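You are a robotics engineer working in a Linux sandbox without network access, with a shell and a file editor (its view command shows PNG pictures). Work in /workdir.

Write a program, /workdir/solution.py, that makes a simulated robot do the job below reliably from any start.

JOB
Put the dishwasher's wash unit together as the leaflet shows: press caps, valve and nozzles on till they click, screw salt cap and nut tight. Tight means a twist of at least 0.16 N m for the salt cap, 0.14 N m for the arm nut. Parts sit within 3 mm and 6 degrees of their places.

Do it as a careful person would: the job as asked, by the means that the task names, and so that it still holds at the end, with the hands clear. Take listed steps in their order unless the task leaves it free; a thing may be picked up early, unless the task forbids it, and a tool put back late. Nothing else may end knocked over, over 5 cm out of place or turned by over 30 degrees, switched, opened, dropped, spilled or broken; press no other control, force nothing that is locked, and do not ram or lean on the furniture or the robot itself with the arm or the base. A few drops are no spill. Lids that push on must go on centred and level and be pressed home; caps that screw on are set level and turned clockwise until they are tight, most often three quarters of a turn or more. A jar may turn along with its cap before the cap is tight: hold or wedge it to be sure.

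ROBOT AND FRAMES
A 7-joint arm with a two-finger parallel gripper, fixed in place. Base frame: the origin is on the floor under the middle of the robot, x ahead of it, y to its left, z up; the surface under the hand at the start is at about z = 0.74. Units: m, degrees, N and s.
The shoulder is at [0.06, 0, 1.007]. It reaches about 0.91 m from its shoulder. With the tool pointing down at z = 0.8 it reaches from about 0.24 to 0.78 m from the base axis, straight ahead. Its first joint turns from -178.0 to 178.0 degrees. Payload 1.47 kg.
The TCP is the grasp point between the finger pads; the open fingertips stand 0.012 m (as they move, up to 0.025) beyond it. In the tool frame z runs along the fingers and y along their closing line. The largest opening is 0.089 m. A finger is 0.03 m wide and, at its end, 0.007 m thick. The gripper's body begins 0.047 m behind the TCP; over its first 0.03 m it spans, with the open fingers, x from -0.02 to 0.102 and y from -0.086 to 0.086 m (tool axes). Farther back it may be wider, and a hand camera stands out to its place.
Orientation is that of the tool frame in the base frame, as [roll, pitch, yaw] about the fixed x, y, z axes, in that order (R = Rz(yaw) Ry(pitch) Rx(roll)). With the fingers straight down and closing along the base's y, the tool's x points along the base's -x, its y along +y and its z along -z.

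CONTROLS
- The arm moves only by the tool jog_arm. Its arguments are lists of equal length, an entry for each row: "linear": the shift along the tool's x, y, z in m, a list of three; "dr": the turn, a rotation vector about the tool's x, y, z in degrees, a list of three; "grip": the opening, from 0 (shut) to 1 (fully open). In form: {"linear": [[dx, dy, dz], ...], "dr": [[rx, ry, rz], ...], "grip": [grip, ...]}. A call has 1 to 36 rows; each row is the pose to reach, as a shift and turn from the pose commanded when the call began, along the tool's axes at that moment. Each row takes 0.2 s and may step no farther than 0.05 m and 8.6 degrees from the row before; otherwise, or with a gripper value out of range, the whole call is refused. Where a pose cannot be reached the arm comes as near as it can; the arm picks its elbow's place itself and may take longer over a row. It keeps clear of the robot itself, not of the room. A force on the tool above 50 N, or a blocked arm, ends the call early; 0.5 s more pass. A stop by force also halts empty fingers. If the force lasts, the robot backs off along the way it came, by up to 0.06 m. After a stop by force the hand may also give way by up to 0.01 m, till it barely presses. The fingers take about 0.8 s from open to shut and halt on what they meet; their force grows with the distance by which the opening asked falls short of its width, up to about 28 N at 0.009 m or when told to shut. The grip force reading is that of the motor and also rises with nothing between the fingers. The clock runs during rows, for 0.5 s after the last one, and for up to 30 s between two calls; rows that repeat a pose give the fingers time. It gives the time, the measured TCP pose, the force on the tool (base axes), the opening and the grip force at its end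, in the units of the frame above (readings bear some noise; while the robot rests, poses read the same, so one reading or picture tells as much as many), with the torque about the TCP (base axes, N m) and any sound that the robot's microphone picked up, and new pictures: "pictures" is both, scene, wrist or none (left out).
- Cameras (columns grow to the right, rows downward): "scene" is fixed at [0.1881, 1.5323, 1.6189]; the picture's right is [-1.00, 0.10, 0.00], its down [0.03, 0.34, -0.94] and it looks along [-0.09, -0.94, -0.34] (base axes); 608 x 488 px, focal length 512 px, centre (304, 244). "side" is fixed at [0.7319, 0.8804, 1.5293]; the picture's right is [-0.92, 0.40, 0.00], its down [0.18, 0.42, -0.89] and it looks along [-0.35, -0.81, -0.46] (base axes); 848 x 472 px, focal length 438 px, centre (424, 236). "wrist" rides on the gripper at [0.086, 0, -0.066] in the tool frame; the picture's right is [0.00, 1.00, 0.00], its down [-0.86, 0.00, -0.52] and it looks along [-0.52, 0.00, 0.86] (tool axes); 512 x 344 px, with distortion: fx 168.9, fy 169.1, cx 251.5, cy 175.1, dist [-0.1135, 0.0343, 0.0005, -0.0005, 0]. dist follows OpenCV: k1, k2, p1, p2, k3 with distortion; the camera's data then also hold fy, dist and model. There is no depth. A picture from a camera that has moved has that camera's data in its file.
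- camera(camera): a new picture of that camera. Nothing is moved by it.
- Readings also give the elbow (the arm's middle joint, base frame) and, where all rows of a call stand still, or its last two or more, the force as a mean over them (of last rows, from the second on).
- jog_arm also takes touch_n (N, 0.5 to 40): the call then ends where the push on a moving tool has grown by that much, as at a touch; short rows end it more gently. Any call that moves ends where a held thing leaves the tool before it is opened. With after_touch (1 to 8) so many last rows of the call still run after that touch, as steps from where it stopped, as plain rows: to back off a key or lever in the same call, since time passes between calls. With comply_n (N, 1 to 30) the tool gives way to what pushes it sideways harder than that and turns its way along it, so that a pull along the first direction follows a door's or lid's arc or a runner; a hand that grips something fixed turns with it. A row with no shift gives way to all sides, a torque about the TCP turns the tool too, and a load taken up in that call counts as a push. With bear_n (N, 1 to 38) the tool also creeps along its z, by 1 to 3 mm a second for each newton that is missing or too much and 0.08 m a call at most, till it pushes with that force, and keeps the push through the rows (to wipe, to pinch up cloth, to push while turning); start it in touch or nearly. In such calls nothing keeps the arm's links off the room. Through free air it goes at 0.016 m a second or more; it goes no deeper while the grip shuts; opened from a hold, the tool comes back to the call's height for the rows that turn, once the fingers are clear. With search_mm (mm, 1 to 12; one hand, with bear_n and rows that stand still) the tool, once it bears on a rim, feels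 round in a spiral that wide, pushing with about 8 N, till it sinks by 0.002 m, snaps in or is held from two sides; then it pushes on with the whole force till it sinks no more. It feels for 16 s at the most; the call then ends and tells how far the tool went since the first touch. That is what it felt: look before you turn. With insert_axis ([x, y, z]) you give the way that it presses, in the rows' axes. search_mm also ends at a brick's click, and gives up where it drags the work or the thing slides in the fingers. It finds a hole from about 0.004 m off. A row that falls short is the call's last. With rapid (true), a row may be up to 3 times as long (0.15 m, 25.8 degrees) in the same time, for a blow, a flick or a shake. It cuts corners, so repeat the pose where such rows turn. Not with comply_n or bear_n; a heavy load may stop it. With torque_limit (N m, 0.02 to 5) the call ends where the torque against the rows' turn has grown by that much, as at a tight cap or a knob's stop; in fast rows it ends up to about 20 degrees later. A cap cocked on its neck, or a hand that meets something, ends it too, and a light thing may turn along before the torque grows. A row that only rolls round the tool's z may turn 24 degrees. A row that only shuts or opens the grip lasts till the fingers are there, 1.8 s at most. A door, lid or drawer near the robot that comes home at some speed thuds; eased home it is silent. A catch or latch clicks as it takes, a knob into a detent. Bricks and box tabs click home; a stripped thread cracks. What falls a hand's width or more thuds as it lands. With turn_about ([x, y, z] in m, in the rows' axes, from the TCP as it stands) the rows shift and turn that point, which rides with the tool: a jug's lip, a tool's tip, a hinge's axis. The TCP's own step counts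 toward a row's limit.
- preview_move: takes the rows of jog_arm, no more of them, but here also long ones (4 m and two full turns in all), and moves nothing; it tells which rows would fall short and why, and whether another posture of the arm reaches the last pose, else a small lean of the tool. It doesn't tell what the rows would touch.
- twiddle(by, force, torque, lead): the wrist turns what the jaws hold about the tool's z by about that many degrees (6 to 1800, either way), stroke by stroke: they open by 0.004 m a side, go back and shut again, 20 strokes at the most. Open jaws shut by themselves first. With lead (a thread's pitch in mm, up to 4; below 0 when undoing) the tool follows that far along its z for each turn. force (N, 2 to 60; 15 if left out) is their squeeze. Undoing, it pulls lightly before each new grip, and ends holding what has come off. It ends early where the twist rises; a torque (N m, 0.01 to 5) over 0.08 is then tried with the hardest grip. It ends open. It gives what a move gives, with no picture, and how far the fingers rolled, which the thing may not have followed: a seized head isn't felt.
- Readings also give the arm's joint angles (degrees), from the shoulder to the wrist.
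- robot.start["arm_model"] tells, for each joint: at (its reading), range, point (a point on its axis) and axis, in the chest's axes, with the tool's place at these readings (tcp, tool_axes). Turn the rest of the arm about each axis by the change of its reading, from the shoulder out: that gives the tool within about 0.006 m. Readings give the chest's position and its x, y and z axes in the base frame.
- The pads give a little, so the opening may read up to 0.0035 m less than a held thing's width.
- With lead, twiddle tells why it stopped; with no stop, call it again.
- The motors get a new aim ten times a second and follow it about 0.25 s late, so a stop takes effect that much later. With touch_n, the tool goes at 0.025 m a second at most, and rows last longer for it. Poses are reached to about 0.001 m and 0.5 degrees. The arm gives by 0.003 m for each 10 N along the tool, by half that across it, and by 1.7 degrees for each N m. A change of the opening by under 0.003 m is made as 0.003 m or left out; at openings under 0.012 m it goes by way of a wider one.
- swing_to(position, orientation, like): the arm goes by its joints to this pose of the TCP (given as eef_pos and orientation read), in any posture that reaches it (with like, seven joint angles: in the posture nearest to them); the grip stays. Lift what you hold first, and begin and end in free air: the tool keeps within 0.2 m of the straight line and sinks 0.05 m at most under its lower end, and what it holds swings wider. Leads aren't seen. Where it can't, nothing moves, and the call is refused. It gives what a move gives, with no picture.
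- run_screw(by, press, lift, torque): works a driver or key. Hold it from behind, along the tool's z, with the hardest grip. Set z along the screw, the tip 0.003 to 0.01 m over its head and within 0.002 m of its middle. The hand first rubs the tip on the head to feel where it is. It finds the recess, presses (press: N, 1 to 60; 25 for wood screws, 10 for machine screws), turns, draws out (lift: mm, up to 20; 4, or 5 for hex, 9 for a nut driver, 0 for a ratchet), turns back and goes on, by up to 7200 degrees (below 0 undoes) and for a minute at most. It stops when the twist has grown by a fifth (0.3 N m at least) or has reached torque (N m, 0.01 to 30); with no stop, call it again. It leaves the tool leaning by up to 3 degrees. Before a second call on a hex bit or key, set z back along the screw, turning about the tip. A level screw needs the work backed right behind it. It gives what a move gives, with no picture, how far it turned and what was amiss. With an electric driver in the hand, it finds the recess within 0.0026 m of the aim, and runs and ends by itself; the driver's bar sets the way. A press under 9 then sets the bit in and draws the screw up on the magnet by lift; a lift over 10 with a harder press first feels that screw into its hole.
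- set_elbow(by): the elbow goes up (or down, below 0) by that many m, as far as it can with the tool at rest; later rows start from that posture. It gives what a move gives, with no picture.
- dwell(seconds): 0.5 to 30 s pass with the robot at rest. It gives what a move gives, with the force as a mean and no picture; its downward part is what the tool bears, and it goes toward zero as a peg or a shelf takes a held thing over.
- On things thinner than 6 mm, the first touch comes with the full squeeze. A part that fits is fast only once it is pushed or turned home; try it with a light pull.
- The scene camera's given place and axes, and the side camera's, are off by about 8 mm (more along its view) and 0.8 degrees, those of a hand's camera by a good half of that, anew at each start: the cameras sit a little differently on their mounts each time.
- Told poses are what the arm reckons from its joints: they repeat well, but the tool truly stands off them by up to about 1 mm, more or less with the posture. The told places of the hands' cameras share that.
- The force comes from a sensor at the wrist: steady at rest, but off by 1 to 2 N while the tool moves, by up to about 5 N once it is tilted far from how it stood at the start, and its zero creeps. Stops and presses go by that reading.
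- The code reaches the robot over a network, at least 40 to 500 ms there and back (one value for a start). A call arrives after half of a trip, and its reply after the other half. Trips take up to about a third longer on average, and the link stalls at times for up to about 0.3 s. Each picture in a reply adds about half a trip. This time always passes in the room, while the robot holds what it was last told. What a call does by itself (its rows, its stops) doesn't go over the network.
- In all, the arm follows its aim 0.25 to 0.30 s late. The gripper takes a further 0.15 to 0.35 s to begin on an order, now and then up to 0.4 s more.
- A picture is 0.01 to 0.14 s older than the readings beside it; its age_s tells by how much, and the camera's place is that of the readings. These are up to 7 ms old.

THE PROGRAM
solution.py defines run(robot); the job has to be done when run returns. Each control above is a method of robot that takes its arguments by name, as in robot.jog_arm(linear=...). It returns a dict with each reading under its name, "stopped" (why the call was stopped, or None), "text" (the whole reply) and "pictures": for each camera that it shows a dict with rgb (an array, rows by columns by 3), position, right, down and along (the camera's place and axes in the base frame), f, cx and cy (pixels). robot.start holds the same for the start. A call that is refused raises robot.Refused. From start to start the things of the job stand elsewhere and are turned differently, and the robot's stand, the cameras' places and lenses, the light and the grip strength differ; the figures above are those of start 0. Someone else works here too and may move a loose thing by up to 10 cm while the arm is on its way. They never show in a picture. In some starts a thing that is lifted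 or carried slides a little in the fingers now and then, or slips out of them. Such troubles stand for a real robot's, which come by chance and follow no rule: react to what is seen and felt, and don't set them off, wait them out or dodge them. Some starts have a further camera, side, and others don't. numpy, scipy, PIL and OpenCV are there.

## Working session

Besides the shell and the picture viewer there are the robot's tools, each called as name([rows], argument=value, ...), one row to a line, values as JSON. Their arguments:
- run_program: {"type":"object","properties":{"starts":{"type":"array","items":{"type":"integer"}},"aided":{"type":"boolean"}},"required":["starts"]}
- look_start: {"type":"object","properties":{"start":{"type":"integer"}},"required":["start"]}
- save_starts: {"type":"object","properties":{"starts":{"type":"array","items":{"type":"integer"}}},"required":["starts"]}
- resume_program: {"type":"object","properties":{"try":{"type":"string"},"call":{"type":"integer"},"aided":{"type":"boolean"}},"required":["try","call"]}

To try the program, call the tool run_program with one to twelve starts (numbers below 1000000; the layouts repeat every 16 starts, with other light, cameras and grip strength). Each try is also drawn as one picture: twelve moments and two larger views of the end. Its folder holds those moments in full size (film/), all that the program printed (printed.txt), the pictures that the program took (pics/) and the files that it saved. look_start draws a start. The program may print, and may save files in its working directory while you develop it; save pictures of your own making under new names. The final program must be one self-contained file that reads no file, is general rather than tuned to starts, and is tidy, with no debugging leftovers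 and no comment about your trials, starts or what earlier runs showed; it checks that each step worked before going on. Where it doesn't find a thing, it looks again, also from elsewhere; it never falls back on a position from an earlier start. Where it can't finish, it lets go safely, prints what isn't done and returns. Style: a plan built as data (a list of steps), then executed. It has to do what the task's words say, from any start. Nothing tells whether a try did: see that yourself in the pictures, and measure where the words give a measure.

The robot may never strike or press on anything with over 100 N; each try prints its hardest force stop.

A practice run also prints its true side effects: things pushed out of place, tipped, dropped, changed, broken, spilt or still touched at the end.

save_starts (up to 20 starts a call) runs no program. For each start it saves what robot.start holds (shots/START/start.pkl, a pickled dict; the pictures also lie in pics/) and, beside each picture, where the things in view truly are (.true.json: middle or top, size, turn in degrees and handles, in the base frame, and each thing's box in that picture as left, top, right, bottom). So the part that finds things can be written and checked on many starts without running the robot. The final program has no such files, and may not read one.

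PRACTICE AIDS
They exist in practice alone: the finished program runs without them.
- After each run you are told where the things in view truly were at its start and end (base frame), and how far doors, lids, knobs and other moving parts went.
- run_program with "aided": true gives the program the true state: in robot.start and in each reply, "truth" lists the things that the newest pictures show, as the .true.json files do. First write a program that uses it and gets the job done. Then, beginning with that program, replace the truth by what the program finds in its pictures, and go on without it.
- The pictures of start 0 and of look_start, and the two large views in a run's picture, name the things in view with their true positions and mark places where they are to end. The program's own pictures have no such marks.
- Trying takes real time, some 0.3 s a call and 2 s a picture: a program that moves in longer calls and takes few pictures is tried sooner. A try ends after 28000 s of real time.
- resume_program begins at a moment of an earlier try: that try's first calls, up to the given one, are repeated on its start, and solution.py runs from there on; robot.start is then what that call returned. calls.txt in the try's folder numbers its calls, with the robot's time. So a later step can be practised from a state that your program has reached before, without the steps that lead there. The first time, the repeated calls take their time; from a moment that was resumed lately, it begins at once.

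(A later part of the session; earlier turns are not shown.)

View /workdir/pics/a.png

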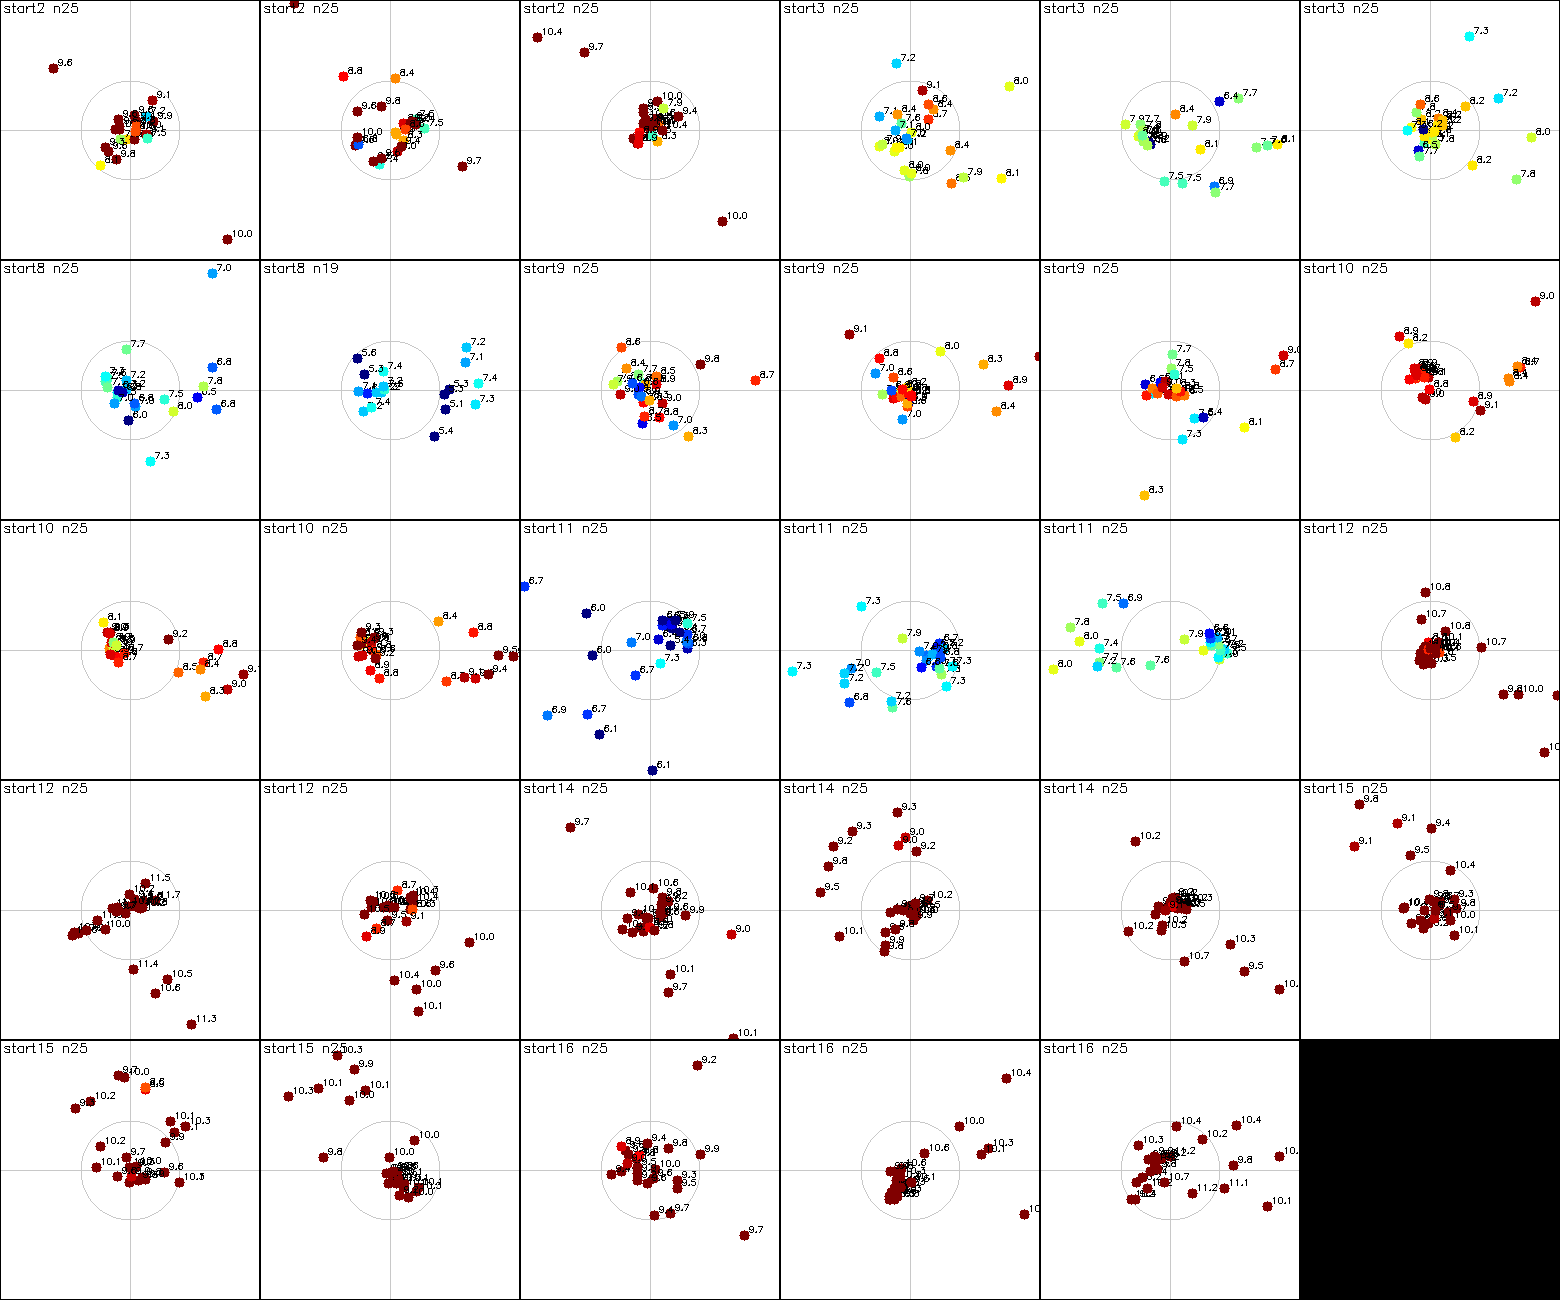

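```bash
cd /workdir && awk '/===== check valve/{f=1} f{print; if(++n>75) exit}' runs/008_start10/log.txt | cut -c1-260
```

```text
===== check valve (-32, 60)
  #194 t406 jog_arm 16  p[175.0, 373.5, 814.1] F[0.3, -0.3, -0.3] Tz0.01 w62.5/0 j3,7 23,0
  #195 picture
   nadir [-0.32 -0.03  0.4 ] 0.88
  #196 t408 jog_arm 8  p[200.2, 456.7, 801.7] F[-0.2, 0.0, 0.0] Tz0.01 w25.3/0 j3,7 21,7
  #197 t410 jog_arm 6 {'touch_n': 4} p[200.0, 456.9, 780.5] F[0.1, 0.0, -0.2] Tz0.01 w25.3/0 j3,7 20,9
  #198 t411 jog_arm 1  p[199.9, 456.4, 780.9] F[0.2, 0.3, -0.3] Tz0.01 w15.6/28 j3,7 20,9
   in hand [ 1.02 -0.03 36.73] roll 0 tilt 0
  #199 picture
   seen -0.11 -1.0 0.64 36 0.52
  #200 t415 jog_arm 13  p[402.3, 422.4, 837.1] F[0.0, 0.0, -0.2] Tz0.01 w15.6/28 j3,7 16,-39
  #201 picture
   seen -0.36 1.3 0.73 33 0.01
   base [ 0.32 -0.78  0.66] -0.1 0.95 141
  #202 t417 jog_arm 5  p[402.1, 421.4, 826.7] F[0.0, 0.0, -0.5] Tz0.01 w15.6/28 j3,7 16,-39
   over [-0.26 -0.92 10.24]
  #203 t418 jog_arm 17 {'touch_n': 3} p[401.6, 423.7, 825.4] F[0.0, -0.4, -0.2] Tz0.01 w15.6/28 j3,7 16,-39 stopped in row 4: the force on the tool changed by as much as was asked; the commanded pose now lies on the row's line, as far along as the tool got
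   probe [0. 0.] foot [-0.61  1.08  8.94] True
  #204 t421 jog_arm 16 {'touch_n': 3} p[402.0, 423.2, 824.6] F[-0.1, 0.4, 0.4] Tz0.01 w15.6/28 j3,7 16,-39 stopped in row 10: the force on the tool changed by as much as was asked; the commanded pose now lies on the row's line, as far along as the tool got
   probe [0. 0.] foot [-0.44  0.94  8.15] True
  #205 t423 jog_arm 16 {'touch_n': 3} p[402.0, 422.8, 824.6] F[-0.8, 1.7, -0.2] Tz0.01 w15.6/28 j3,7 16,-39 stopped in row 9: the force on the tool changed by as much as was asked; the commanded pose now lies on the row's line, as far along as the tool got
   probe [0. 0.] foot [-0.28  0.36  8.14] True
  #206 t425 jog_arm 16 {'touch_n': 3} p[402.8, 421.5, 824.7] F[0.2, 0.2, 0.2] Tz0.01 w15.6/28 j3,7 16,-39 stopped in row 8: the force on the tool changed by as much as was asked; the commanded pose now lies on the row's line, as far along as the tool got
   probe [ 0.1 -0.1] foot [ 0.51 -0.94  8.24] True
  #207 t426 jog_arm 16 {'touch_n': 3} p[402.2, 422.2, 825.5] F[-1.1, 1.1, 0.7] Tz0.01 w15.6/28 j3,7 16,-39 stopped in row 2: the force on the tool changed by as much as was asked; the commanded pose now lies on the row's line, as far along as the tool got
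   probe [ 0.1 -0.1] foot [-0.1  -0.18  9.04] True
  #208 t428 jog_arm 16 {'touch_n': 3} p[402.2, 422.3, 825.5] F[-1.0, 0.3, -0.1] Tz0.01 w15.6/28 j3,7 16,-39 stopped in row 8: the force on the tool changed by as much as was asked; the commanded pose now lies on the row's line, as far along as the tool got
   probe [0.4 0.1] foot [-0.15 -0.15  9.04] True
  #209 t431 jog_arm 16 {'touch_n': 3} p[402.4, 422.6, 825.3] F[-2.3, -1.3, 0.5] Tz0.02 w15.6/28 j3,7 16,-39 stopped in row 9: the force on the tool changed by as much as was asked; the commanded pose now lies on the row's line, as far along as the tool got
   probe [0.4 0.2] foot [-0.01  0.02  8.84] True
  #210 t433 jog_arm 16 {'touch_n': 3} p[404.1, 422.9, 825.2] F[-0.1, -0.3, 0.0] Tz0.01 w15.6/28 j3,7 16,-39 stopped in row 10: the force on the tool changed by as much as was asked; the commanded pose now lies on the row's line, as far along as the tool got
   probe [0.5 0.2] foot [1.81 0.46 8.74] True
  #211 t435 jog_arm 16 {'touch_n': 3} p[403.3, 422.1, 825.6] F[0.4, -0.4, -0.3] Tz0.02 w15.6/28 j3,7 16,-39 stopped in row 8: the force on the tool changed by as much as was asked; the commanded pose now lies on the row's line, as far along as the tool got
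   probe [0.5 0.2] foot [ 1.01 -0.4   9.14] True
  #212 t438 jog_arm 16 {'touch_n': 3} p[402.2, 422.5, 825.2] F[-1.2, -1.3, -0.1] Tz0.02 w15.6/28 j3,7 16,-39 stopped in row 9: the force on the tool changed by as much as was asked; the commanded pose now lies on the row's line, as far along as the tool got
   probe [0.5 0.2] foot [-0.3   0.23  8.75] True
  #213 t440 jog_arm 16 {'touch_n': 3} p[402.0, 422.8, 825.3] F[-1.0, -0.7, -0.2] Tz0.01 w15.6/28 j3,7 16,-39 stopped in row 8: the force on the tool changed by as much as was asked; the commanded pose now lies on the row's line, as far along as the tool got
   probe [0.5 0.2] foot [-0.41  0.22  8.84] True
  #214 t443 jog_arm 16 {'touch_n': 3} p[403.9, 422.9, 824.9] F[0.3, -0.5, 0.1] Tz0.00 w15.6/28 j3,7 16,-38 stopped in row 10: the force on the tool changed by as much as was asked; the commanded pose now lies on the row's line, as far along as the tool got
   probe [0.5 0.2] foot [1.74 0.47 8.44] True
  #215 t445 jog_arm 16 {'touch_n': 3} p[402.6, 422.6, 825.5] F[-1.8, -0.5, 1.5] Tz0.02 w15.6/28 j3,7 16,-40 stopped in row 8: the force on the tool changed by as much as was asked; the commanded pose now lies on the row's line, as far along as the tool got
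   probe [0.5 0.2] foot [-0.03  0.25  9.05] True
  #216 t447 jog_arm 16 {'touch_n': 3} p[402.1, 422.8, 824.7] F[-1.9, -1.1, -0.1] Tz0.02 w15.6/28 j3,7 16,-39 stopped in row 8: the force on the tool changed by as much as was asked; the commanded pose now lies on the row's line, as far along as the tool got
   probe [0.6 0.1] foot [-0.24  0.29  8.24] True
  #217 t450 jog_arm 16 {'touch_n': 3} p[403.8, 422.6, 824.9] F[-0.5, -0.2, 0.4] Tz0.01 w15.6/28 j3,7 16,-39 stopped in row 10: the force on the tool changed by as much as was asked; the commanded pose now lies on the row's line, as far along as the tool got
   probe [0.6 0.1] foot [1.58 0.17 8.44] True
  #218 t452 jog_arm 16 {'touch_n': 3} p[403.1, 422.2, 825.4] F[0.0, -0.4, -0.5] Tz0.01 w15.6/28 j3,7 16,-39 stopped in row 7: the force on the tool changed by as much as was asked; the commanded pose now lies on the row's line, as far along as the tool got
   probe [0.6 0.1] foot [ 0.87 -0.23  8.94] True
  #219 t454 jog_arm 16 {'touch_n': 3} p[402.2, 423.1, 825.4] F[-0.6, -1.1, 0.3] Tz0.01 w15.6/28 j3,7 16,-39 stopped in row 8: the force on the tool changed by as much as was asked; the commanded pose now lies on the row's line, as far along as the tool got
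   probe [0.5 0.4] foot [-0.32  0.44  8.94] True
  #220 t456 jog_arm 16 {'touch_n': 3} p[402.2, 422.7, 825.4] F[-1.4, -0.5, 0.2] Tz0.01 w15.6/28 j3,7 17,-40 stopped in row 8: the force on the tool changed by as much as was asked; the commanded pose now lies on the row's line, as far along as the tool got
   probe [0.5 0.4] foot [-0.24  0.44  8.95] True
  #221 t459 jog_arm 16 {'touch_n': 3} p[403.9, 422.8, 824.9] F[-0.3, -0.4, 0.2] Tz0.01 w15.6/28 j3,7 16,-39 stopped in row 10: the force on the tool changed by as much as was asked; the commanded pose now lies on the row's line, as far along as the tool got
   probe [0.5 0.3] foot [1.56 0.23 8.44] True
  #222 t460 jog_arm 16 {'touch_n': 3} p[402.1, 423.0, 825.4] F[-1.4, -0.7, -0.1] Tz0.01 w15.6/28 j3,7 16,-38 stopped in row 2: the force on the tool changed by as much as was asked; the commanded pose now lies on the row's line, as far along as the tool got
   probe [0.5 0.3] foot [-0.29  0.36  8.94] True
  #223 t462 jog_arm 16 {'touch_n': 3} p[402.3, 422.7, 825.4] F[-0.5, -0.3, -0.3] Tz0.01 w15.6/28 j3,7 17,-39 stopped in row 8: the force on the tool changed by as much as was asked; the commanded pose now lies on the row's line, as far along as the tool got
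   probe [0.5 0.3] foot [-0.25  0.3   8.94] True
  #224 t465 jog_arm 16 {'touch_n': 3} p[402.1, 422.9, 825.2] F[-2.8, -1.4, 2.5] Tz0.01 w15.6/28 j3,7 16,-39 stopped in row 11: the force on the tool changed by as much as was asked; the commanded pose now lies on the row's line, as far along as the tool got
   probe [0.5 0.3] foot [-0.18  0.33  8.74] True
  #225 t467 jog_arm 16 {'touch_n': 3} p[402.5, 422.6, 825.2] F[-2.9, -0.1, 1.3] Tz0.01 w15.6/27 j3,7 17,-39 stopped in row 8: the force on the tool changed by as much as was asked; the commanded pose now lies on the row's line, as far along as the tool got
   probe [0.5 0.3] foot [-0.12  0.25  8.75] True
  #226 t468 jog_arm 16 {'touch_n': 3} p[402.0, 422.9, 825.4] F[-2.2, -1.4, -0.3] Tz0.01 w15.6/27 j3,7 16,-38 stopped in row 3: the force on the tool changed by as much as was asked; the commanded pose now lies on the row's line, as far along as the tool got
   probe [0.5 0.3] foot [-0.27  0.33  8.94] True
  #227 t471 jog_arm 16 {'touch_n': 3} p[404.2, 424.2, 825.5] F[0.0, -0.3, 0.5] Tz0.01 w15.6/28 j3,7 16,-39 stopped in row 11: the force on the tool changed by as much as was asked; the commanded pose now lies on the row's line, as far along as the tool got
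   probe [0.5 0.3] foot [2.1  1.78 9.04] True
   TROUBLE the check valve does not go onto its seat
  #228 picture
  #229 t474 jog_arm 13  p[189.6, 452.9, 800.3] F[0.0, 0.1, -0.3] Tz0.01 w15.6/28 j3,7 23,8
  #230 t477 jog_arm 15 {'touch_n': 3} p[189.9, 452.9, 780.5] F[-0.1, -0.1, 0.1] Tz0.00 w15.6/28 j3,7 22,9 stopped in row 11: the force on the tool changed by as much as was asked; the commanded pose now lies on the row's line, as far along as the tool got
  #231 t478 jog_arm 1  p[189.9, 452.9, 780.5] F[-0.1, 0.1, -0.5] Tz0.01 w24.4/0 j3,7 22,9
  #232 t480 jog_arm 4  p[190.2, 452.8, 830.0] F[0.1, 0.0, -0.2] Tz0.01 w24.4/0 j3,7 24,6
  #233 t482 jog_arm 6  p[165.6, 369.4, 814.3] F[0.1, -0.1, 0.0] Tz0.02 w24.4/0 j3,7 26,-0
  #234 picture
   nadir [0.14 1.   0.44] 0.94
  #235 t484 jog_arm 8  p[190.5, 454.0, 802.1] F[0.3, 0.2, 0.0] Tz0.01 w24.4/0 j3,7 24,8
```

```bash
cd /workdir && awk '/===== check valve/{f=1} /===== sump/{exit} f{print}' runs/008_start8/log.txt | sed 's/the force on the tool changed.*//' | tail -50 | cut -c1-200; ls runs/007_start96 | head -20 | tr '\n' ' '; grep -n -i -A32 'check valve' runs/007_start96/printed.txt | cut -c1-300 | head -60
```

```text
   probe [0.2 0.1] foot [-0.28 -0.05  7.17] True
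  #229 t547 jog_arm 16 {'touch_n': 3} p[341.0, 316.2, 825.4] F[-2.0, -1.4, 1.4] Tz0.00 w15.6/27 j3,7 20,-58 stopped in row 8: 
   probe [0.3 0.1] foot [-0.18 -0.05  7.17] True
  #230 t550 jog_arm 16 {'touch_n': 3} p[342.7, 316.8, 825.3] F[-0.2, 0.1, 0.4] Tz0.01 w15.6/28 j3,7 20,-58 stopped in row 9: 
   probe [0.4 0.1] foot [1.51 0.55 7.07] True
  #231 t552 jog_arm 16 {'touch_n': 3} p[341.2, 316.3, 825.7] F[-2.6, 0.1, 1.1] Tz0.00 w15.6/28 j3,7 20,-58 stopped in row 8: 
   probe [0.4 0.1] foot [-0.11  0.01  7.47] True
  #232 t554 jog_arm 16 {'touch_n': 3} p[341.1, 316.2, 825.4] F[-2.5, -1.1, 2.3] Tz0.00 w15.6/28 j3,7 20,-58 stopped in row 8: 
   probe [0.4 0.1] foot [-0.13  0.08  7.17] True
  #233 t557 jog_arm 16 {'touch_n': 3} p[342.7, 316.1, 825.5] F[-0.7, 0.0, 1.0] Tz0.01 w15.6/28 j3,7 20,-58 stopped in row 8: 
   probe [0.5 0. ] foot [ 1.7  -0.29  7.27] True
  #234 t559 jog_arm 16 {'touch_n': 3} p[340.7, 316.2, 825.3] F[-1.9, -1.3, 0.3] Tz0.00 w15.6/28 j3,7 20,-58 stopped in row 8: 
   probe [0.5 0. ] foot [-0.63 -0.03  7.07] True
  #235 t562 jog_arm 16 {'touch_n': 3} p[342.8, 316.2, 825.6] F[-0.3, 0.1, 0.1] Tz0.01 w15.6/28 j3,7 20,-58 stopped in row 9: 
   probe [0.5 0. ] foot [1.76 0.14 7.37] True
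  #236 t565 jog_arm 16 {'touch_n': 3} p[341.2, 316.6, 825.6] F[0.3, 0.1, 0.1] Tz0.00 w15.6/28 j3,7 21,-58 stopped in row 8: 
   probe [0.5 0. ] foot [-0.13  0.37  7.37] True
  #237 t568 jog_arm 16 {'touch_n': 3} p[342.3, 316.5, 823.5] F[-0.1, 0.1, 0.3] Tz0.00 w15.6/28 j3,7 20,-57 stopped in row 11: 
   probe [ 0.5 -0.1] foot [1.19 0.01 5.27] True
  #238 t570 jog_arm 14 {'touch_n': 3} p[340.7, 316.8, 823.8] F[-1.3, 1.5, 1.1] Tz0.00 w15.6/28 j3,7 21,-58 stopped in row 9: 
   probe [ 0.5 -0.1] foot [-0.65  0.63  5.57] True
  #239 t573 jog_arm 16 {'touch_n': 3} p[341.8, 315.3, 823.6] F[-0.5, 0.3, 0.6] Tz0.00 w15.6/28 j3,7 20,-57 stopped in row 8: 
   probe [ 0.5 -0.1] foot [ 0.88 -0.93  5.37] True
  #240 t576 jog_arm 14 {'touch_n': 3} p[342.5, 316.1, 823.5] F[-0.1, 0.1, 0.7] Tz0.00 w15.6/28 j3,7 20,-59 stopped in row 8: 
   probe [ 0.5 -0.1] foot [ 1.09 -0.09  5.27] True
  #241 t578 jog_arm 14 {'touch_n': 3} p[340.7, 316.7, 823.5] F[-1.8, 1.3, 2.6] Tz0.00 w15.6/28 j3,7 21,-57 stopped in row 9: 
   probe [ 0.4 -0.2] foot [-0.51  0.31  5.27] True
  #242 t581 jog_arm 14 {'touch_n': 3} p[342.1, 315.8, 823.3] F[-0.3, 0.0, 1.2] Tz0.00 w15.6/27 j3,7 21,-58 stopped in row 10: 
   probe [ 0.4 -0.2] foot [ 1.1  -0.39  5.07] True
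  #243 t583 jog_arm 5 {'touch_n': 6} p[342.2, 315.8, 823.4] F[-0.1, 0.3, 0.3] Tz0.00 w15.6/28 j3,7 21,-58 stopped in row 4: 
   deeper [ 1.2  -0.39  5.17]
  #244 t584 jog_arm 5 {'touch_n': 6} p[340.7, 316.3, 823.8] F[-2.0, 1.8, 1.6] Tz0.00 w15.6/28 j3,7 21,-58 stopped in row 3: 
   deeper [-0.34  0.24  5.57]
  #245 t586 jog_arm 1  p[342.3, 315.7, 823.5] F[-0.1, -0.3, 0.0] Tz0.01 w25.2/0 j3,7 21,-58
  #246 t587 jog_arm 2  p[342.8, 314.8, 843.1] F[-0.2, 0.0, 0.3] Tz0.00 w25.5/0 j3,7 21,-60
  #247 t589 jog_arm 1  p[342.7, 314.7, 842.9] F[-0.2, -0.2, 0.3] Tz0.00 w0.0/20 j3,7 21,-60
  #248 t591 jog_arm 8 {'touch_n': 3} p[343.1, 315.1, 838.6] F[0.0, 0.2, 0.9] Tz0.00 w0.0/21 j3,7 21,-59 stopped in row 6: 
   top met [ 2.28 -1.05  1.91]
  #249 t593 jog_arm 4  p[342.3, 314.8, 837.8] F[-0.1, -0.1, 4.8] Tz0.01 w0.0/20 j3,7 21,-59
   press 10 F [0.02 0.16 4.38] radial -0.1 give -0.16 1.8 moved [-0.8 -0.3 -0.8]
  #250 t594 jog_arm 4  p[342.7, 315.4, 836.7] F[-0.7, -1.1, 9.3] Tz0.01 w0.0/20 j3,7 21,-59
   press 18 F [-0.39 -0.93  9.03] radial 1.0 give 1.5 4.51 moved [-0.4  0.3 -1.9]
  #251 t596 jog_arm 5  p[342.5, 315.2, 835.1] F[-0.5, -1.0, 14.6] Tz0.01 w0.0/22 j3,7 21,-59
   press 26 F [-0.39 -0.85 14.29] radial 0.9 give 2.52 7.67 moved [-0.6  0.1 -3.5]
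  #252 t598 jog_arm 5  p[341.9, 314.1, 830.0] F[-1.1, 0.4, 15.0] Tz0.02 w0.0/23 j3,7 21,-59 heard: snap
   press 33 F [-0.56  0.13 16.6 ] radial 0.3 give 2.71 7.81 moved [-1.2 -1.  -8.6]
  #253 t601 jog_arm 9  p[342.5, 315.0, 878.6] F[0.2, 0.2, 0.0] Tz0.00 w0.0/20 j3,7 21,-61
  #254 t603 jog_arm 1  p[342.5, 315.1, 878.7] F[0.1, 0.3, 0.0] Tz0.00 w39.9/0 j3,7 21,-61
  #255 picture
   check [-0.66  0.79  1.28] -0.0 0.85 60 0.99
cal.pkl calls.txt film film.png log.txt p0003.pkl p0005.pkl p0007.pkl p0009.pkl p0011.pkl p0013.pkl p0015.pkl p0017.pkl p0019.pkl p0021.pkl p0023.pkl p0025.pkl p0027.pkl p0029.pkl p0031.pkl 
```

```bash
cd /workdir && for s in 2 3 8 9 10 11 12 14 15 16; do echo "--- $s"; awk '/===== float cap/{f=1} /===== drain cover/{exit} f{print}' runs/008_start$s/log.txt | grep -v '^  #' | grep -E 'probe|deeper|top met|press|check|TROUBLE|CLICK' | awk '/probe/{n++; if(n>7) {last=$0; next}} !/probe/{if(last!="")print "   ..." n last; last=""; n=0} {print}' | sed 's/radial.*moved/moved/; s/probe \[[^]]*\]//' | awk '/press/{p=$0;next} {if(p!="")print p; p=""; print}' | cut -c1-100 | tr -s ' ' | tr '\n' ';'; echo; done
```

```text
--- 2
 foot [ 0.18 0.09 33.13] True; foot [ 0.08 0.08 28.73] True; deeper [ 0.28 0.08 28.73]; deeper [ 0.28 0.08 28.73]; top met [-0.52 -0.05 0.12]; press 26 F [-2.05 -1.89 14.42] moved [-0.3 -0.1 -1.7]; check [ 0.32 0.04 -1.22] 0.0 0.94 36 1.0;
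--- 3
 foot [ 0.37 0.26 32.64] True; foot [-0.13 0.16 32.14] True; foot [-0.2 -0.06 32.34] True; foot [ 0. -0.16 32.64] True; foot [ 0.5 -0.76 33.44] True; foot [-0.3 0.24 32.34] True; foot [ 0. -0.26 32.54] True; ...16 foot [-0.6 0.14 27.24] True; top met [-0.2 -0.2 0.08]; press 33 F [-3.22 -3.86 23.93] moved [-0.3 -0.1 -1.7]; check [-0.18 0. -1.39] 0.0 0.94 36 1.0;
--- 8
 foot [ 0.02 0.07 30.57] True; foot [ 0.05 0.05 25.77] True; top met [-0.57 -0.01 0.62]; press 33 F [-3.57 -3.16 22.37] moved [-0.1 -0.2 -1.5]; check [-0.14 0.35 -1.36] 0.0 0.94 36 1.0;
--- 9
 foot [-0.19 0.1 31.88] True; foot [ 0.73 -0.34 32.67] True; foot [-0.06 0.09 32.18] True; foot [-0.16 -0.36 27.08] True; top met [0.5 0.04 0.31]; press 26 F [-0.31 0.45 11.85] moved [-0.6 -0.2 -1.3]; check [-0.53 -0.28 -2.26] 0.0 0.89 36 1.0;
--- 10
 foot [-0.18 0.22 32.62] True; foot [ 0.4 -0.47 33.72] True; foot [ 0.18 0.15 32.82] True; foot [-0.42 -0.06 28.03] True; deeper [-0.09 0.38 27.94]; top met [ 0.16 -0.39 -0.1 ]; press 33 F [-2.47 -3.47 20.39] moved [-0.1 -0.2 -1.5]; check [ 0.38 -0.04 -1.7 ] 0.0 0.89 36 1.0;
--- 11
 foot [ 0.18 0.06 31.47] True; foot [ 0.04 -0.15 31.07] True; foot [-0.26 0.15 31.67] True; foot [ 0.02 -0.57 28.67] True; deeper [-0.18 -0.37 26.57]; top met [-0.76 0.31 0.41]; press 33 F [-0.8 -1.95 19.19] moved [-0.5 -0.3 -1.5]; check [-0.71 -0.44 -2.63] 0.0 0.97 36 1.0;
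--- 12
 foot [ 0.02 0.4 33.86] True; foot [ 0.14 -0.06 29.26] True; foot [-0.33 0.24 30.56] True; foot [-0.4 0.22 32.06] True; foot [-0.23 -0.06 33.26] True; foot [ 0.08 -0.34 34.16] True; foot [ 0.38 -0.04 34.16] True; ...25 foot [-0.26 0.31 33.96] True; TROUBLE the float cap does not go onto its seat; foot [-0.15 0.59 34. ] True; foot [ 0.19 0.31 34.3 ] True; foot [ 0.11 0.28 34.5 ] True; foot [ 0.17 -0.74 35.4 ] True; foot [-0.29 0.08 34.4 ] True; foot [ 0.27 -0.54 34.9 ] True; foot [ 0.21 0.18 34. ] True; ...25 foot [ 0.27 0.05 29.7 ] True; TROUBLE the float cap does not go onto its seat; foot [ 0.91 0.66 34.52] True; foot [-1.76 -1.09 35.82] True; foot [ 0.72 0.72 34.42] True; foot [ 0.03 -0.44 35.82] True; foot [-0.02 0.89 35.02] True; foot [-0.18 -0.84 35.82] True; foot [ 0.61 0.67 34.82] True; ...25 foot [ 0.43 0.07 35.22] True; TROUBLE the float cap does not go onto its seat;
--- 14
 foot [ 0.25 -0.01 28.84] True; deeper [ 0.35 0.09 28.84]; deeper [ 0.35 0.09 28.84]; top met [-0.06 -0.46 0.61]; press 26 F [-2.31 -3.08 16.03] moved [-0.2 0.2 -1.4]; check [ 0.17 0.17 -0.72] 0.0 0.94 36 1.0;
--- 15
 foot [-0.08 0.38 34.21] True; foot [ 0.33 -0.22 33.01] True; foot [ 0.08 0.07 34.02] True; foot [-0.08 -0.12 34.01] True; foot [-1.6 -0.43 35.41] True; foot [ 0.12 -0.02 33.11] True; foot [-0.4 0.07 34.51] True; ...11 foot [ 0.43 -0.09 28.71] True; deeper [ 0.33 -0.09 28.71]; deeper [ 0.33 -0.09 28.71]; top met [-0.89 -0.26 0.92]; press 26 F [-3.49 -2.13 17.41] moved [ 0.1 -0.2 -1.5]; check [-0.15 0.05 -1.45] 0.0 0.89 36 1.0;
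--- 16
 foot [ 0.32 0.28 32.69] True; foot [-0.08 -0.12 27.59] True; top met [0.01 0.05 1.95]; press 26 F [-3.76 1.73 19.52] moved [ 0. -0.2 -1.6]; check [ 0.67 -0.04 -0.62] -0.0 0.92 36 1.0;
```

```bash
cd /workdir && ls shots/0/pics; cat shots/0/pics/000_scene.true.json | head -c 2500; ls pics | head -50 | tr '\n' ' '
```

```text
000_scene.json
000_scene.png
000_scene.true.json
000_side.json
000_side.png
000_side.true.json
000_wrist.json
000_wrist.png
000_wrist.true.json
{"time_s": 0.0, "things": [{"name": "wash unit base", "centre": [0.498, -0.148, 0.8], "size": [0.28, 0.21, 0.119], "yaw": 92.0, "tilt": 0, "foot_top_z": [0.74, 0.859], "box": [140, 292, 208, 343]}, {"name": "fine filter", "centre": [0.33, 0.218, 0.76], "size": [0.053, 0.053, 0.032], "yaw": -82.0, "tilt": 0, "foot_top_z": [0.744, 0.776], "box": [209, 362, 228, 381]}, {"name": "coarse filter", "centre": [0.341, 0.133, 0.767], "size": [0.045, 0.045, 0.046], "yaw": -82.0, "tilt": 0, "foot_top_z": [0.744, 0.79], "box": [209, 347, 224, 364]}, {"name": "sump sieve", "centre": [0.531, 0.22, 0.755], "size": [0.1, 0.048, 0.022], "yaw": -82.0, "tilt": 0, "foot_top_z": [0.744, 0.766], "box": [140, 370, 158, 392]}, {"name": "drain rotor", "centre": [0.423, 0.236, 0.756], "size": [0.036, 0.036, 0.025], "yaw": -82.0, "tilt": 0, "foot_top_z": [0.744, 0.769], "box": [180, 373, 192, 385]}, {"name": "float", "centre": [0.435, 0.078, 0.754], "size": [0.026, 0.026, 0.02], "yaw": -82.0, "tilt": 0, "foot_top_z": [0.744, 0.764], "box": [184, 346, 192, 354]}, {"name": "salt strainer", "centre": [0.662, -0.522, 0.753], "size": [0.032, 0.032, 0.026], "yaw": 114.0, "tilt": 0, "foot_top_z": [0.74, 0.766], "box": [145, 276, 154, 284]}, {"name": "feed tower", "centre": [0.511, -0.464, 0.765], "size": [0.03, 0.03, 0.042], "yaw": 85.0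, "tilt": 0, "foot_top_z": [0.744, 0.786], "box": [180, 275, 188, 287]}, {"name": "bearing ring", "centre": [0.47, -0.535, 0.749], "size": [0.026, 0.026, 0.01], "yaw": -90.0, "tilt": 0, "foot_top_z": [0.744, 0.754]}, {"name": "bare spray arm", "centre": [0.445, -0.385, 0.755], "size": [0.24, 0.036, 0.023], "yaw": 0.0, "tilt": 0, "foot_top_z": [0.744, 0.767], "box": [168, 286, 229, 295]}, {"name": "drain cover", "centre": [0.434, 0.156, 0.759], "size": [0.056, 0.056, 0.031], "yaw": -82.0, "tilt": 0, "foot_top_z": [0.744, 0.775], "box": [175, 353, 195, 372]}, {"name": "check valve", "centre": [0.361, 0.065, 0.757], "size": [0.016, 0.016, 0.026], "yaw": -82.0, "tilt": 0, "foot_top_z": [0.744, 0.77], "box": [209, 342, 214, 350]}, {"name": "float cap", "centre": [0.518, 0.097, 0.751], "size": [0.016, 0.016, 0.015], "yaw": -82.0, "tilt": 0, "foot_top_z": [0.744, 0.759]}, {"name": "salt cap", "centre": [0.545, -0.54, 0.759], "size": [0.052, 0.052, 0.031], "yaw": -90.0, "tilt": 0, "foot_top_z": [0.744, 0.775], "box": [172, 270, 184, 281]}, {"name": "arm nut", "centre": [0.41, -0.54, 0.753], "size": [0.028, 0.028, 0.018], "yaw": -90.0, "tilt": 0, "foot_top_z": [0.744,a.png b.png c.png c0.png c1.png s0.png s1.png w0.png w1.png 
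```

```bash
cd /workdir && grep -n '=====' runs/007_start96/log.txt | tr '\n' ' '; awk '/===== check valve/{f=1} /===== sump/{exit} f{print}' runs/007_start96/log.txt | cut -c1-330 | tail -16;  awk '/===== blue nozzle/{f=1} f{print; if(++n>45)exit}' runs/007_start96/log.txt | cut -c1-330
```

```text
59:===== Step(part='salt strainer', at=(96, 52), entry=13, foot=0, fastening='lay', torque=0.0) 91:===== Step(part='float', at=(30, 60), entry=34, foot=0, fastening='lay', torque=0.0) 125:===== Step(part='drain rotor', at=(-94, 52), entry=24, foot=0, fastening='lay', torque=0.0) 157:===== Step(part='salt cap', at=(96, 52), entry=26, foot=0, fastening='screw', torque=0.16) 197:===== Step(part='float cap', at=(30, 60), entry=34, foot=22, fastening='press', torque=0.0) 237:===== Step(part='drain cover', at=(-94, 52), entry=25, foot=0, fastening='press', torque=0.0) 275:===== Step(part='fine filter', at=(-88, -50), entry=12, foot=0, fastening='lay', torque=0.0) 307:===== Step(part='check valve', at=(-32, 60), entry=8, foot=0, fastening='press', torque=0.0) 347:===== Step(part='sump sieve', at=(72, -52), entry=4, foot=0, fastening='lay', torque=0.0) 379:===== Step(part='coarse filter', at=(-88, -50), entry=32, foot=2, fastening='lay', torque=0.0) 411:===== Step(part='feed tower', at=(0, 0), entry=79, foot=0, fastening='lay', torque=0.0) 443:===== Step(part='bearing ring', at=(0, 0), entry=79, foot=42, fastening='lay', torque=0.0) 475:===== Step(part='spray arm', at=(0, 0), entry=79, foot=52, fastening='lay', torque=0.0) 507:===== Step(part='arm nut', at=(0, 0), entry=79, foot=66, fastening='screw', torque=0.14) 543:===== Step(part='blue nozzle', at=(-45, 0), entry=75, foot=66, fastening='press', torque=0.0) 584:===== Step(part='blue nozzle', at=(45, 0), entry=75, foot=66, fastening='press',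 torque=0.0) 625:===== Step(part='blue nozzle', at=(-77, 0), entry=75, foot=66, fastening='press', torque=0.0) 664:===== Step(part='blue nozzle', at=(77, 0), entry=75, foot=66, fastening='press', torque=0.0) 705:===== Step(part='orange nozzle', at=(-109, 0), entry=75, foot=66, fastening='press', torque=0.0) 744:===== Step(part='orange nozzle', at=(109, 0), entry=75, foot=66, fastening='press', torque=0.0) 
```

```bash
cd /workdir && awk '/===== blue nozzle/{f=1} f{print; if(++n>48)exit}' runs/008_start3/log.txt | sed 's/the force on the tool changed.*//; s/jog_arm//; s/j3,7 [-0-9,]*//' | cut -c1-150 | tail -36; python dev/probes.py 008 "arm nut" 2 77
```

```text
   base [ 0.06 -0.56 -0.37] 0.02 0.99 102
   arm [-0.18  0.17 -0.28] 0.62 0.75 197
  #438 t1048  5  p[425.5, 357.2, 886.0] F[0.0, -0.3, -0.1] Tz0.00 w16.0/28 
   over [-0.55  0.53  9.87]
  #439 t1051  17 {'touch_n': 3} p[426.3, 357.5, 884.3] F[-1.6, 1.8, 1.0] Tz0.00 w16.0/28  stopped in row 11: 
   probe [0. 0.] foot [ 0.2   0.92 74.17] True
  #440 t1054  16 {'touch_n': 3} p[426.2, 355.0, 883.5] F[-0.9, 0.9, 0.2] Tz0.00 w16.0/28  stopped in row 10: 
   probe [0. 0.] foot [ 0.18 -1.3  73.37] True
  #441 t1056  16 {'touch_n': 3} p[426.0, 357.3, 884.2] F[-0.6, 0.4, 1.1] Tz0.00 w16.0/28  stopped in row 9: 
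   probe [0. 0.] foot [-0.07  0.67 74.07] True
  #442 t1058  16 {'touch_n': 3} p[425.7, 356.8, 884.1] F[-1.5, 1.8, 2.3] Tz0.00 w16.0/28  stopped in row 9: 
   probe [ 0.  -0.1] foot [-0.4   0.22 73.97] True
  #443 t1061  16 {'touch_n': 3} p[427.0, 355.3, 884.0] F[-0.3, -0.5, 0.8] Tz0.00 w16.0/28  stopped in row 9: 
   probe [ 0.2 -0.1] foot [ 0.93 -1.33 73.87] True
  #444 t1063  16 {'touch_n': 3} p[425.8, 357.1, 884.4] F[-0.6, 0.8, 0.7] Tz0.00 w16.0/28  stopped in row 9: 
   probe [ 0.2 -0.1] foot [-0.05  0.6  74.27] True
  #445 t1066  16 {'touch_n': 3} p[426.2, 357.2, 883.4] F[-0.9, 2.1, 1.9] Tz0.00 w16.0/28  stopped in row 10: 
   probe [ 0.1 -0.2] foot [ 0.1   0.62 73.27] True
  #446 t1068  16 {'touch_n': 3} p[426.5, 355.2, 883.9] F[-0.3, 0.1, 0.9] Tz0.00 w16.0/28  stopped in row 9: 
   probe [ 0.1 -0.2] foot [ 0.43 -1.43 73.77] True
  #447 t1071  16 {'touch_n': 3} p[426.0, 357.1, 884.0] F[-0.4, 0.5, 1.0] Tz0.00 w16.0/28  stopped in row 10: 
   probe [ 0.1 -0.2] foot [-0.12  0.56 73.87] True
  #448 t1074  16 {'touch_n': 3} p[425.8, 356.9, 883.8] F[-1.2, 2.0, 1.0] Tz0.00 w16.0/28  stopped in row 10: 
   probe [ 0.1 -0.2] foot [-0.35  0.41 73.67] True
  #449 t1076  16 {'touch_n': 3} p[425.5, 356.7, 883.9] F[-1.6, 2.3, 1.0] Tz0.00 w16.0/28  stopped in row 10: 
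   probe [ 0.1 -0.2] foot [-0.51  0.17 73.77] True
  #450 t1079  16 {'touch_n': 3} p[427.5, 354.0, 883.9] F[-0.1, -0.1, 0.7] Tz0.00 w16.0/28  stopped in row 9: 
   probe [ 0.2 -0.2] foot [ 1.52 -2.58 73.77] True
  #451 t1081  16 {'touch_n': 3} p[425.7, 357.0, 883.9] F[-0.3, -0.1, 1.2] Tz0.00 w16.0/28  stopped in row 9: 
   probe [ 0.2 -0.2] foot [-0.28  0.42 73.77] True
  #452 t1084  16 {'touch_n': 3} p[426.0, 357.0, 884.2] F[-0.9, 0.6, 1.2] Tz0.00 w16.0/28  stopped in row 9: 
   probe [ 0.2 -0.2] foot [ 0.02  0.42 74.07] True
  #453 t1086  16 {'touch_n': 3} p[426.7, 357.1, 883.8] F[-1.2, 2.0, 1.3] Tz0.00 w16.0/28  stopped in row 11: 
   probe [ 0.2 -0.2] foot [ 0.69  0.57 73.67] True
  #454 t1089  16 {'touch_n': 3} p[427.0, 354.7, 883.9] F[0.0, -0.2, 0.9] Tz0.00 w16.0/28  stopped in row 9: 
   probe [ 0.1 -0.3] foot [ 0.76 -1.96 73.77] True
```

View /workdir/pics/a.png

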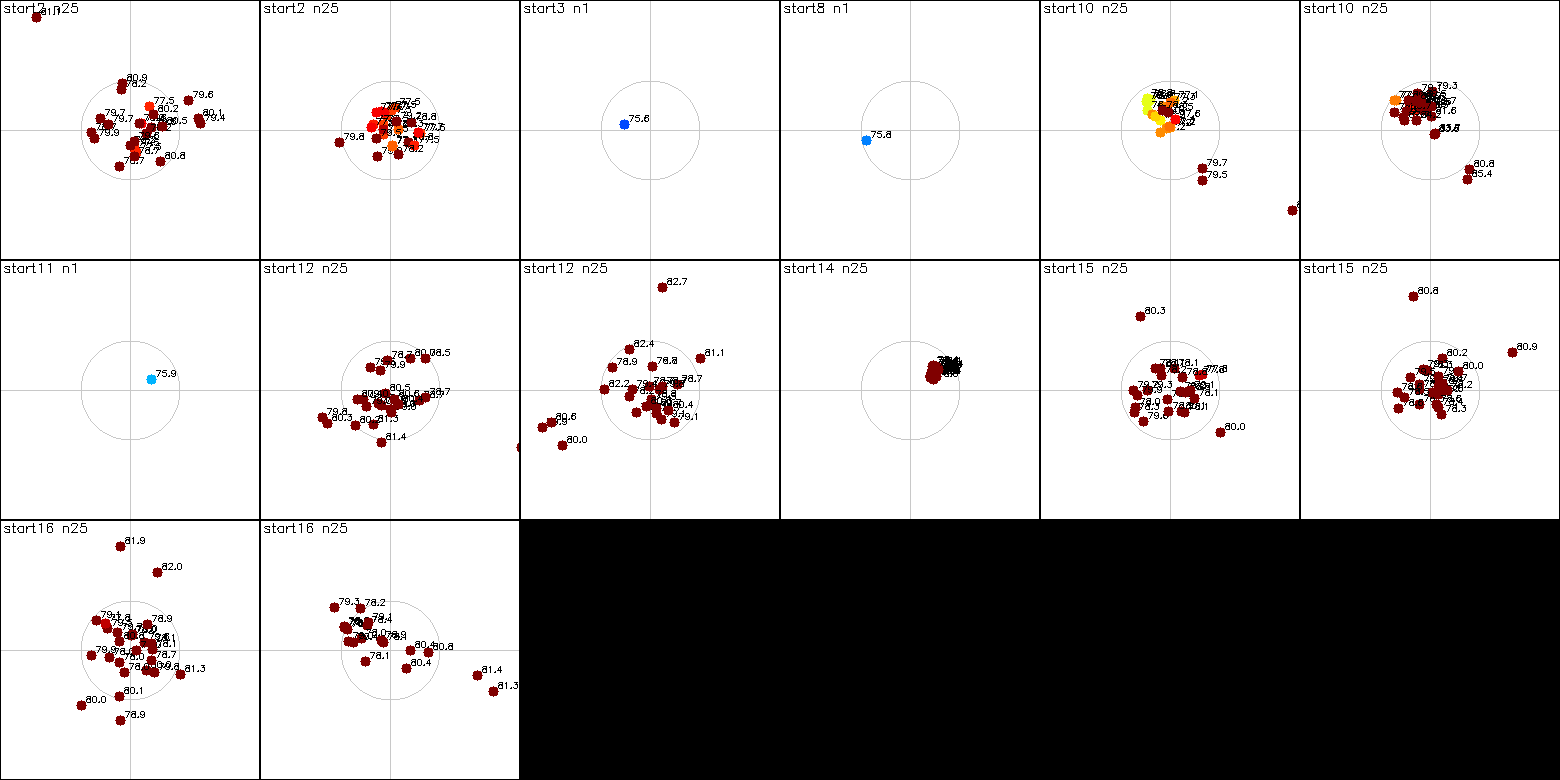

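```bash
cd /workdir && sed -n '325,346p;560,583p' runs/007_start96/log.txt | sed 's/the force on the tool changed.*//; s/jog_arm//; s/j3,7 [-0-9,]*//' | cut -c1-330
```

```text
  seen in hand [-4.65 -0.42  5.41] [ 0.62  4.77 -0.03] 0.76 37
base refit [ 0.33  0.05 -0.25] 0.03891023835836904 1.0 97
  #194 t563  2  p[447.3, -181.0, 831.7] F[0.4, -0.4, -0.4] Tz0.00 w16.0/28 
over [ 0.18  0.43 12.68]
  #195 t565  6 {'touch_n': 4} p[447.1, -181.3, 827.5] F[-0.1, 0.3, 0.0] Tz0.00 w16.0/28  stopped in row 3: 
stop stopped in row 3: 
  #196 t574  5 {'bear_n': 10, 'search_mm': 3, 'insert_axis': [0.01, 0.0, 1.0]} p[444.4, -184.7, 824.9] F[-0.3, 0.0, 1.1] Tz0.00 w15.6/28  the tool went since the first touch: [-0.003, -0.0035, -0.0003] stopped in row 5: it sank and bears again, or is held from two sides; the commanded pose is now the measured one
searched [-3.56  1.38  5.93]
  #197 t576  8 {'bear_n': 15, 'insert_axis': [0.01, 0.0, 1.0]} p[444.4, -185.0, 824.1] F[-6.4, 2.8, 14.5] Tz0.01 w15.6/28 
pressed 15 [-3.79  1.37  5.13]
  #198 t578  8 {'bear_n': 25, 'insert_axis': [0.01, 0.0, 1.0]} p[445.0, -185.4, 823.1] F[-10.9, 3.6, 24.4] Tz0.03 w15.6/28 
pressed 25 [-4.35  0.82  4.13]
  #199 t581  8 {'bear_n': 36, 'insert_axis': [0.01, 0.0, 1.0]} p[445.0, -186.0, 816.8] F[-16.7, 5.6, 35.1] Tz0.09 w15.6/28 
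pressed 36 [-4.8   0.89 -2.17]
  #200 picture
  seen in hand [-0.37  0.19 -1.46] [-0.59  2.28  0.03] 0.36 33
  #201 t584  2  p[444.6, -186.6, 818.6] F[0.3, -0.4, -0.5] Tz0.01 w25.6/0 
  #202 t586  5  p[445.9, -184.4, 861.2] F[-0.1, -0.3, -0.2] Tz0.00 w25.6/0 
  #203 picture
  #204 t589  14  p[368.5, -146.1, 859.5] F[0.1, -0.1, -0.5] Tz0.00 w25.6/0 
  #205 picture
check [ 0.4   0.83 -4.15] -0.00016197414873886373 0.37 97
  #332 picture
  seen in hand [-4.11 -0.    3.43] [-0.51 -2.45 -0.01] 1.0 17
arm [0.35 0.26 1.17] -0.2051862572577079 0.86 50
base refit [-0.13 -0.01 -0.04] 0.008479540379823902 1.0 111
  #333 t808  2  p[508.5, -193.4, 888.1] F[0.2, -0.5, -0.5] Tz0.01 w15.6/28 
over [ 0.42 -0.24 78.84]
  #334 t810  7 {'touch_n': 4} p[508.7, -193.5, 880.6] F[0.3, -0.6, 0.7] Tz0.00 w15.6/28  stopped in row 6: 
stop stopped in row 6: 
  #335 t827  5 {'bear_n': 10, 'search_mm': 3, 'insert_axis': [-0.0, -0.0, 1.0]} p[508.7, -194.1, 878.2] F[0.7, 2.4, 8.2] Tz-0.02 w15.6/28  the tool went since the first touch: [-0.0002, -0.0002, -0.0016]
searched [ 0.64 -0.73 68.95]
  #336 t829  8 {'bear_n': 15, 'insert_axis': [-0.0, -0.0, 1.0]} p[509.4, -193.9, 877.3] F[-1.6, 3.9, 15.7] Tz0.00 w15.6/28 
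pressed 15 [ 1.48 -0.62 68.04]
  #337 t832  8 {'bear_n': 25, 'insert_axis': [-0.0, -0.0, 1.0]} p[511.5, -194.4, 870.0] F[-3.6, 5.4, 25.2] Tz0.05 w15.6/28  heard: snap
pressed 25 [ 3.84 -1.04 60.74]
  #338 t834  8 {'bear_n': 36, 'insert_axis': [-0.0, -0.0, 1.0]} p[512.2, -194.3, 869.6] F[-7.2, 6.5, 36.7] Tz0.16 w15.6/29 
pressed 36 [ 4.71 -0.82 60.35]
  #339 picture
  seen in hand [-5.25 -0.28  2.08] [ 0.5  -9.71 -0.04] 1.0 17
  #340 t837  2  p[513.0, -193.8, 872.1] F[-0.3, -0.5, -0.5] Tz0.01 w24.8/0 
  #341 t839  4  p[507.4, -195.0, 906.9] F[-0.1, -0.5, -0.3] Tz0.00 w24.8/0 
  #342 picture
  #343 t841  8  p[427.9, -157.7, 917.4] F[0.2, -0.7, -0.7] Tz0.00 w24.8/0 
  #344 picture
check [-2.44  0.99  0.26] -0.0013944954172586677 0.87 61
```

```bash
cd /workdir && awk '/===== arm nut/{f=1} /===== blue/{exit} f{print}' runs/008_start3/log.txt | sed 's/the force on the tool changed.*//; s/jog_arm//' | cut -c1-420 | tail -14; awk '/===== salt cap/{f=1} /===== float cap/{exit} f{print}' runs/008_start3/log.txt | grep twiddle | cut -c1-420;  awk '/===== arm nut/{f=1} /===== blue/{exit} f{print}' runs/008_start8/log.txt | grep -v '^  #' | cut -c1-160 | tail -32
```

```text
  #422 t875  8 {'touch_n': 6} p[404.6, 397.2, 884.4] F[-0.1, -0.2, 0.8] Tz-0.01 w28.1/28 j3,7 46,-137 stopped in row 4: 
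   deeper [-0.51  0.12 75.6 ]
  #423 t876  8 {'touch_n': 6} p[404.6, 397.2, 884.4] F[-0.1, -0.4, 0.6] Tz0.00 w28.1/28 j3,7 46,-137 stopped in row 4: 
   deeper [-0.51  0.12 75.6 ]
  #424 t918 twiddle 0 {'by': 720, 'force': 20, 'torque': 0.22, 'lead': 2.0} p[404.4, 397.3, 881.5] F[-0.2, -0.4, 0.2] Tz0.00 w42.2/0 j3,7 19,36 fingers rolled: 720.0 strokes: 5
   twiddled [-1.06 -0.22  6.7 ]
  #425 t971 twiddle 0 {'by': 720, 'force': 20, 'torque': 0.22, 'lead': 2.0} p[403.9, 397.2, 879.0] F[-0.2, -0.5, 0.1] Tz0.00 w42.2/0 j3,7 18,37 fingers rolled: 720.0 strokes: 6
   twiddled [-1.46 -0.49  4.2 ]
  #426 t1031 twiddle 0 {'by': 720, 'force': 20, 'torque': 0.22, 'lead': 2.0} p[404.9, 397.5, 876.1] F[-0.2, -0.5, -0.2] Tz0.00 w42.2/0 j3,7 18,35 fingers rolled: 681.0 strokes: 7 stopped: the twist at the wrist rose to the torque asked for
   twiddled [-0.53 -0.22  1.3 ]
  #427 t1032  1  p[404.9, 397.5, 876.1] F[-0.2, -0.7, -0.2] Tz0.00 w37.2/0 j3,7 18,35
  #428 t1034  4  p[405.2, 397.4, 916.5] F[-0.2, -0.1, -0.3] Tz-0.01 w37.2/0 j3,7 19,34
  #429 picture
   check [1.46 0.19 4.19] -0.0 0.88 58 1.0
  #136 t325 twiddle 0 {'by': 720, 'force': 20, 'torque': 0.24, 'lead': 2.0} p[315.0, 459.1, 821.1] F[0.3, -0.3, 0.6] Tz0.00 w65.4/0 j3,7 25,-21 fingers rolled: 517.0 strokes: 5 stopped: the twist at the wrist rose to the torque asked for
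   twiddled [-0.85 -0.55 -0.08]
===== arm nut (0, 0)
   nadir [ 0.43 -0.06 -0.58] 0.75
   in hand [ 1.27 -0.9  29.5 ] roll 0 tilt 0
   seen -0.87 -2.3 0.91 32 0.43
   seen -1.58 -3.4 0.71 31 0.56
   base [-0.3  -0.26 -0.05] 0.03 1.0 84
   arm [0.76 0.43 0.31] 0.51 0.75 122
   over [-0.32 -0.6  14.36]
   probe [0. 0.] foot [-0.88 -0.21 75.76] True
   deeper [-0.87 -0.28 75.77]
   deeper [-0.92 -0.29 75.77]
   stroke 24 192 F [0.3 0.9 2.6] T 0.05 foot [ 0.05 -0.04  8.87]
   stroke 24 384 F [-1.6 -2.2  3.3] T 0.05 foot [-0.64  0.13  6.27]
   stroke 24 576 F [-1.3 -0.8  4. ] T 0.03 foot [-0.52 -0.03  4.17]
   stroke 24 768 F [0.1 0.7 3.3] T 0.05 foot [-0.48  0.06  1.37]
   stroke 24 960 F [-0.1  0.3  3.9] T 0.06 foot [-0.14  0.03 -0.83]
   stroke 24 1152 F [ 0.  -0.5  2.3] T 0.04 foot [-1.1   0.2  -3.13]
   stroke 0 1152 F [2.11 0.59 3.17] T 0.04 foot [ 0.66 -0.31 -3.23]
   stroke 0 1152 F [2.42 1.84 1.73] T 0.02 foot [ 0.21  0.04 -3.43]
   stroke 0 1152 F [ 1.17 -0.61  3.48] T 0.03 foot [ 0.6  -0.31 -3.53]
   stroke 0 1152 F [ 1.4  -0.28  2.56] T 0.02 foot [ 0.81 -0.16 -3.23]
   stroke 0 1152 F [ 1.02 -1.63  4.01] T 0.05 foot [ 0.91 -0.46 -3.13]
   stroke 0 1152 F [ 2.1  -0.94  2.19] T 0.03 foot [ 0.79 -0.51 -3.13]
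   stroke 0 1152 F [0.38 0.36 3.67] T 0.03 foot [ 0.86 -0.58 -3.03]
   stroke 0 1152 F [2.95 0.69 3.38] T 0.05 foot [ 1.86 -0.75 -3.24]
   NOT TIGHT
   check [1.73 0.01 8.13] -0.0 0.91 58 0.82
```

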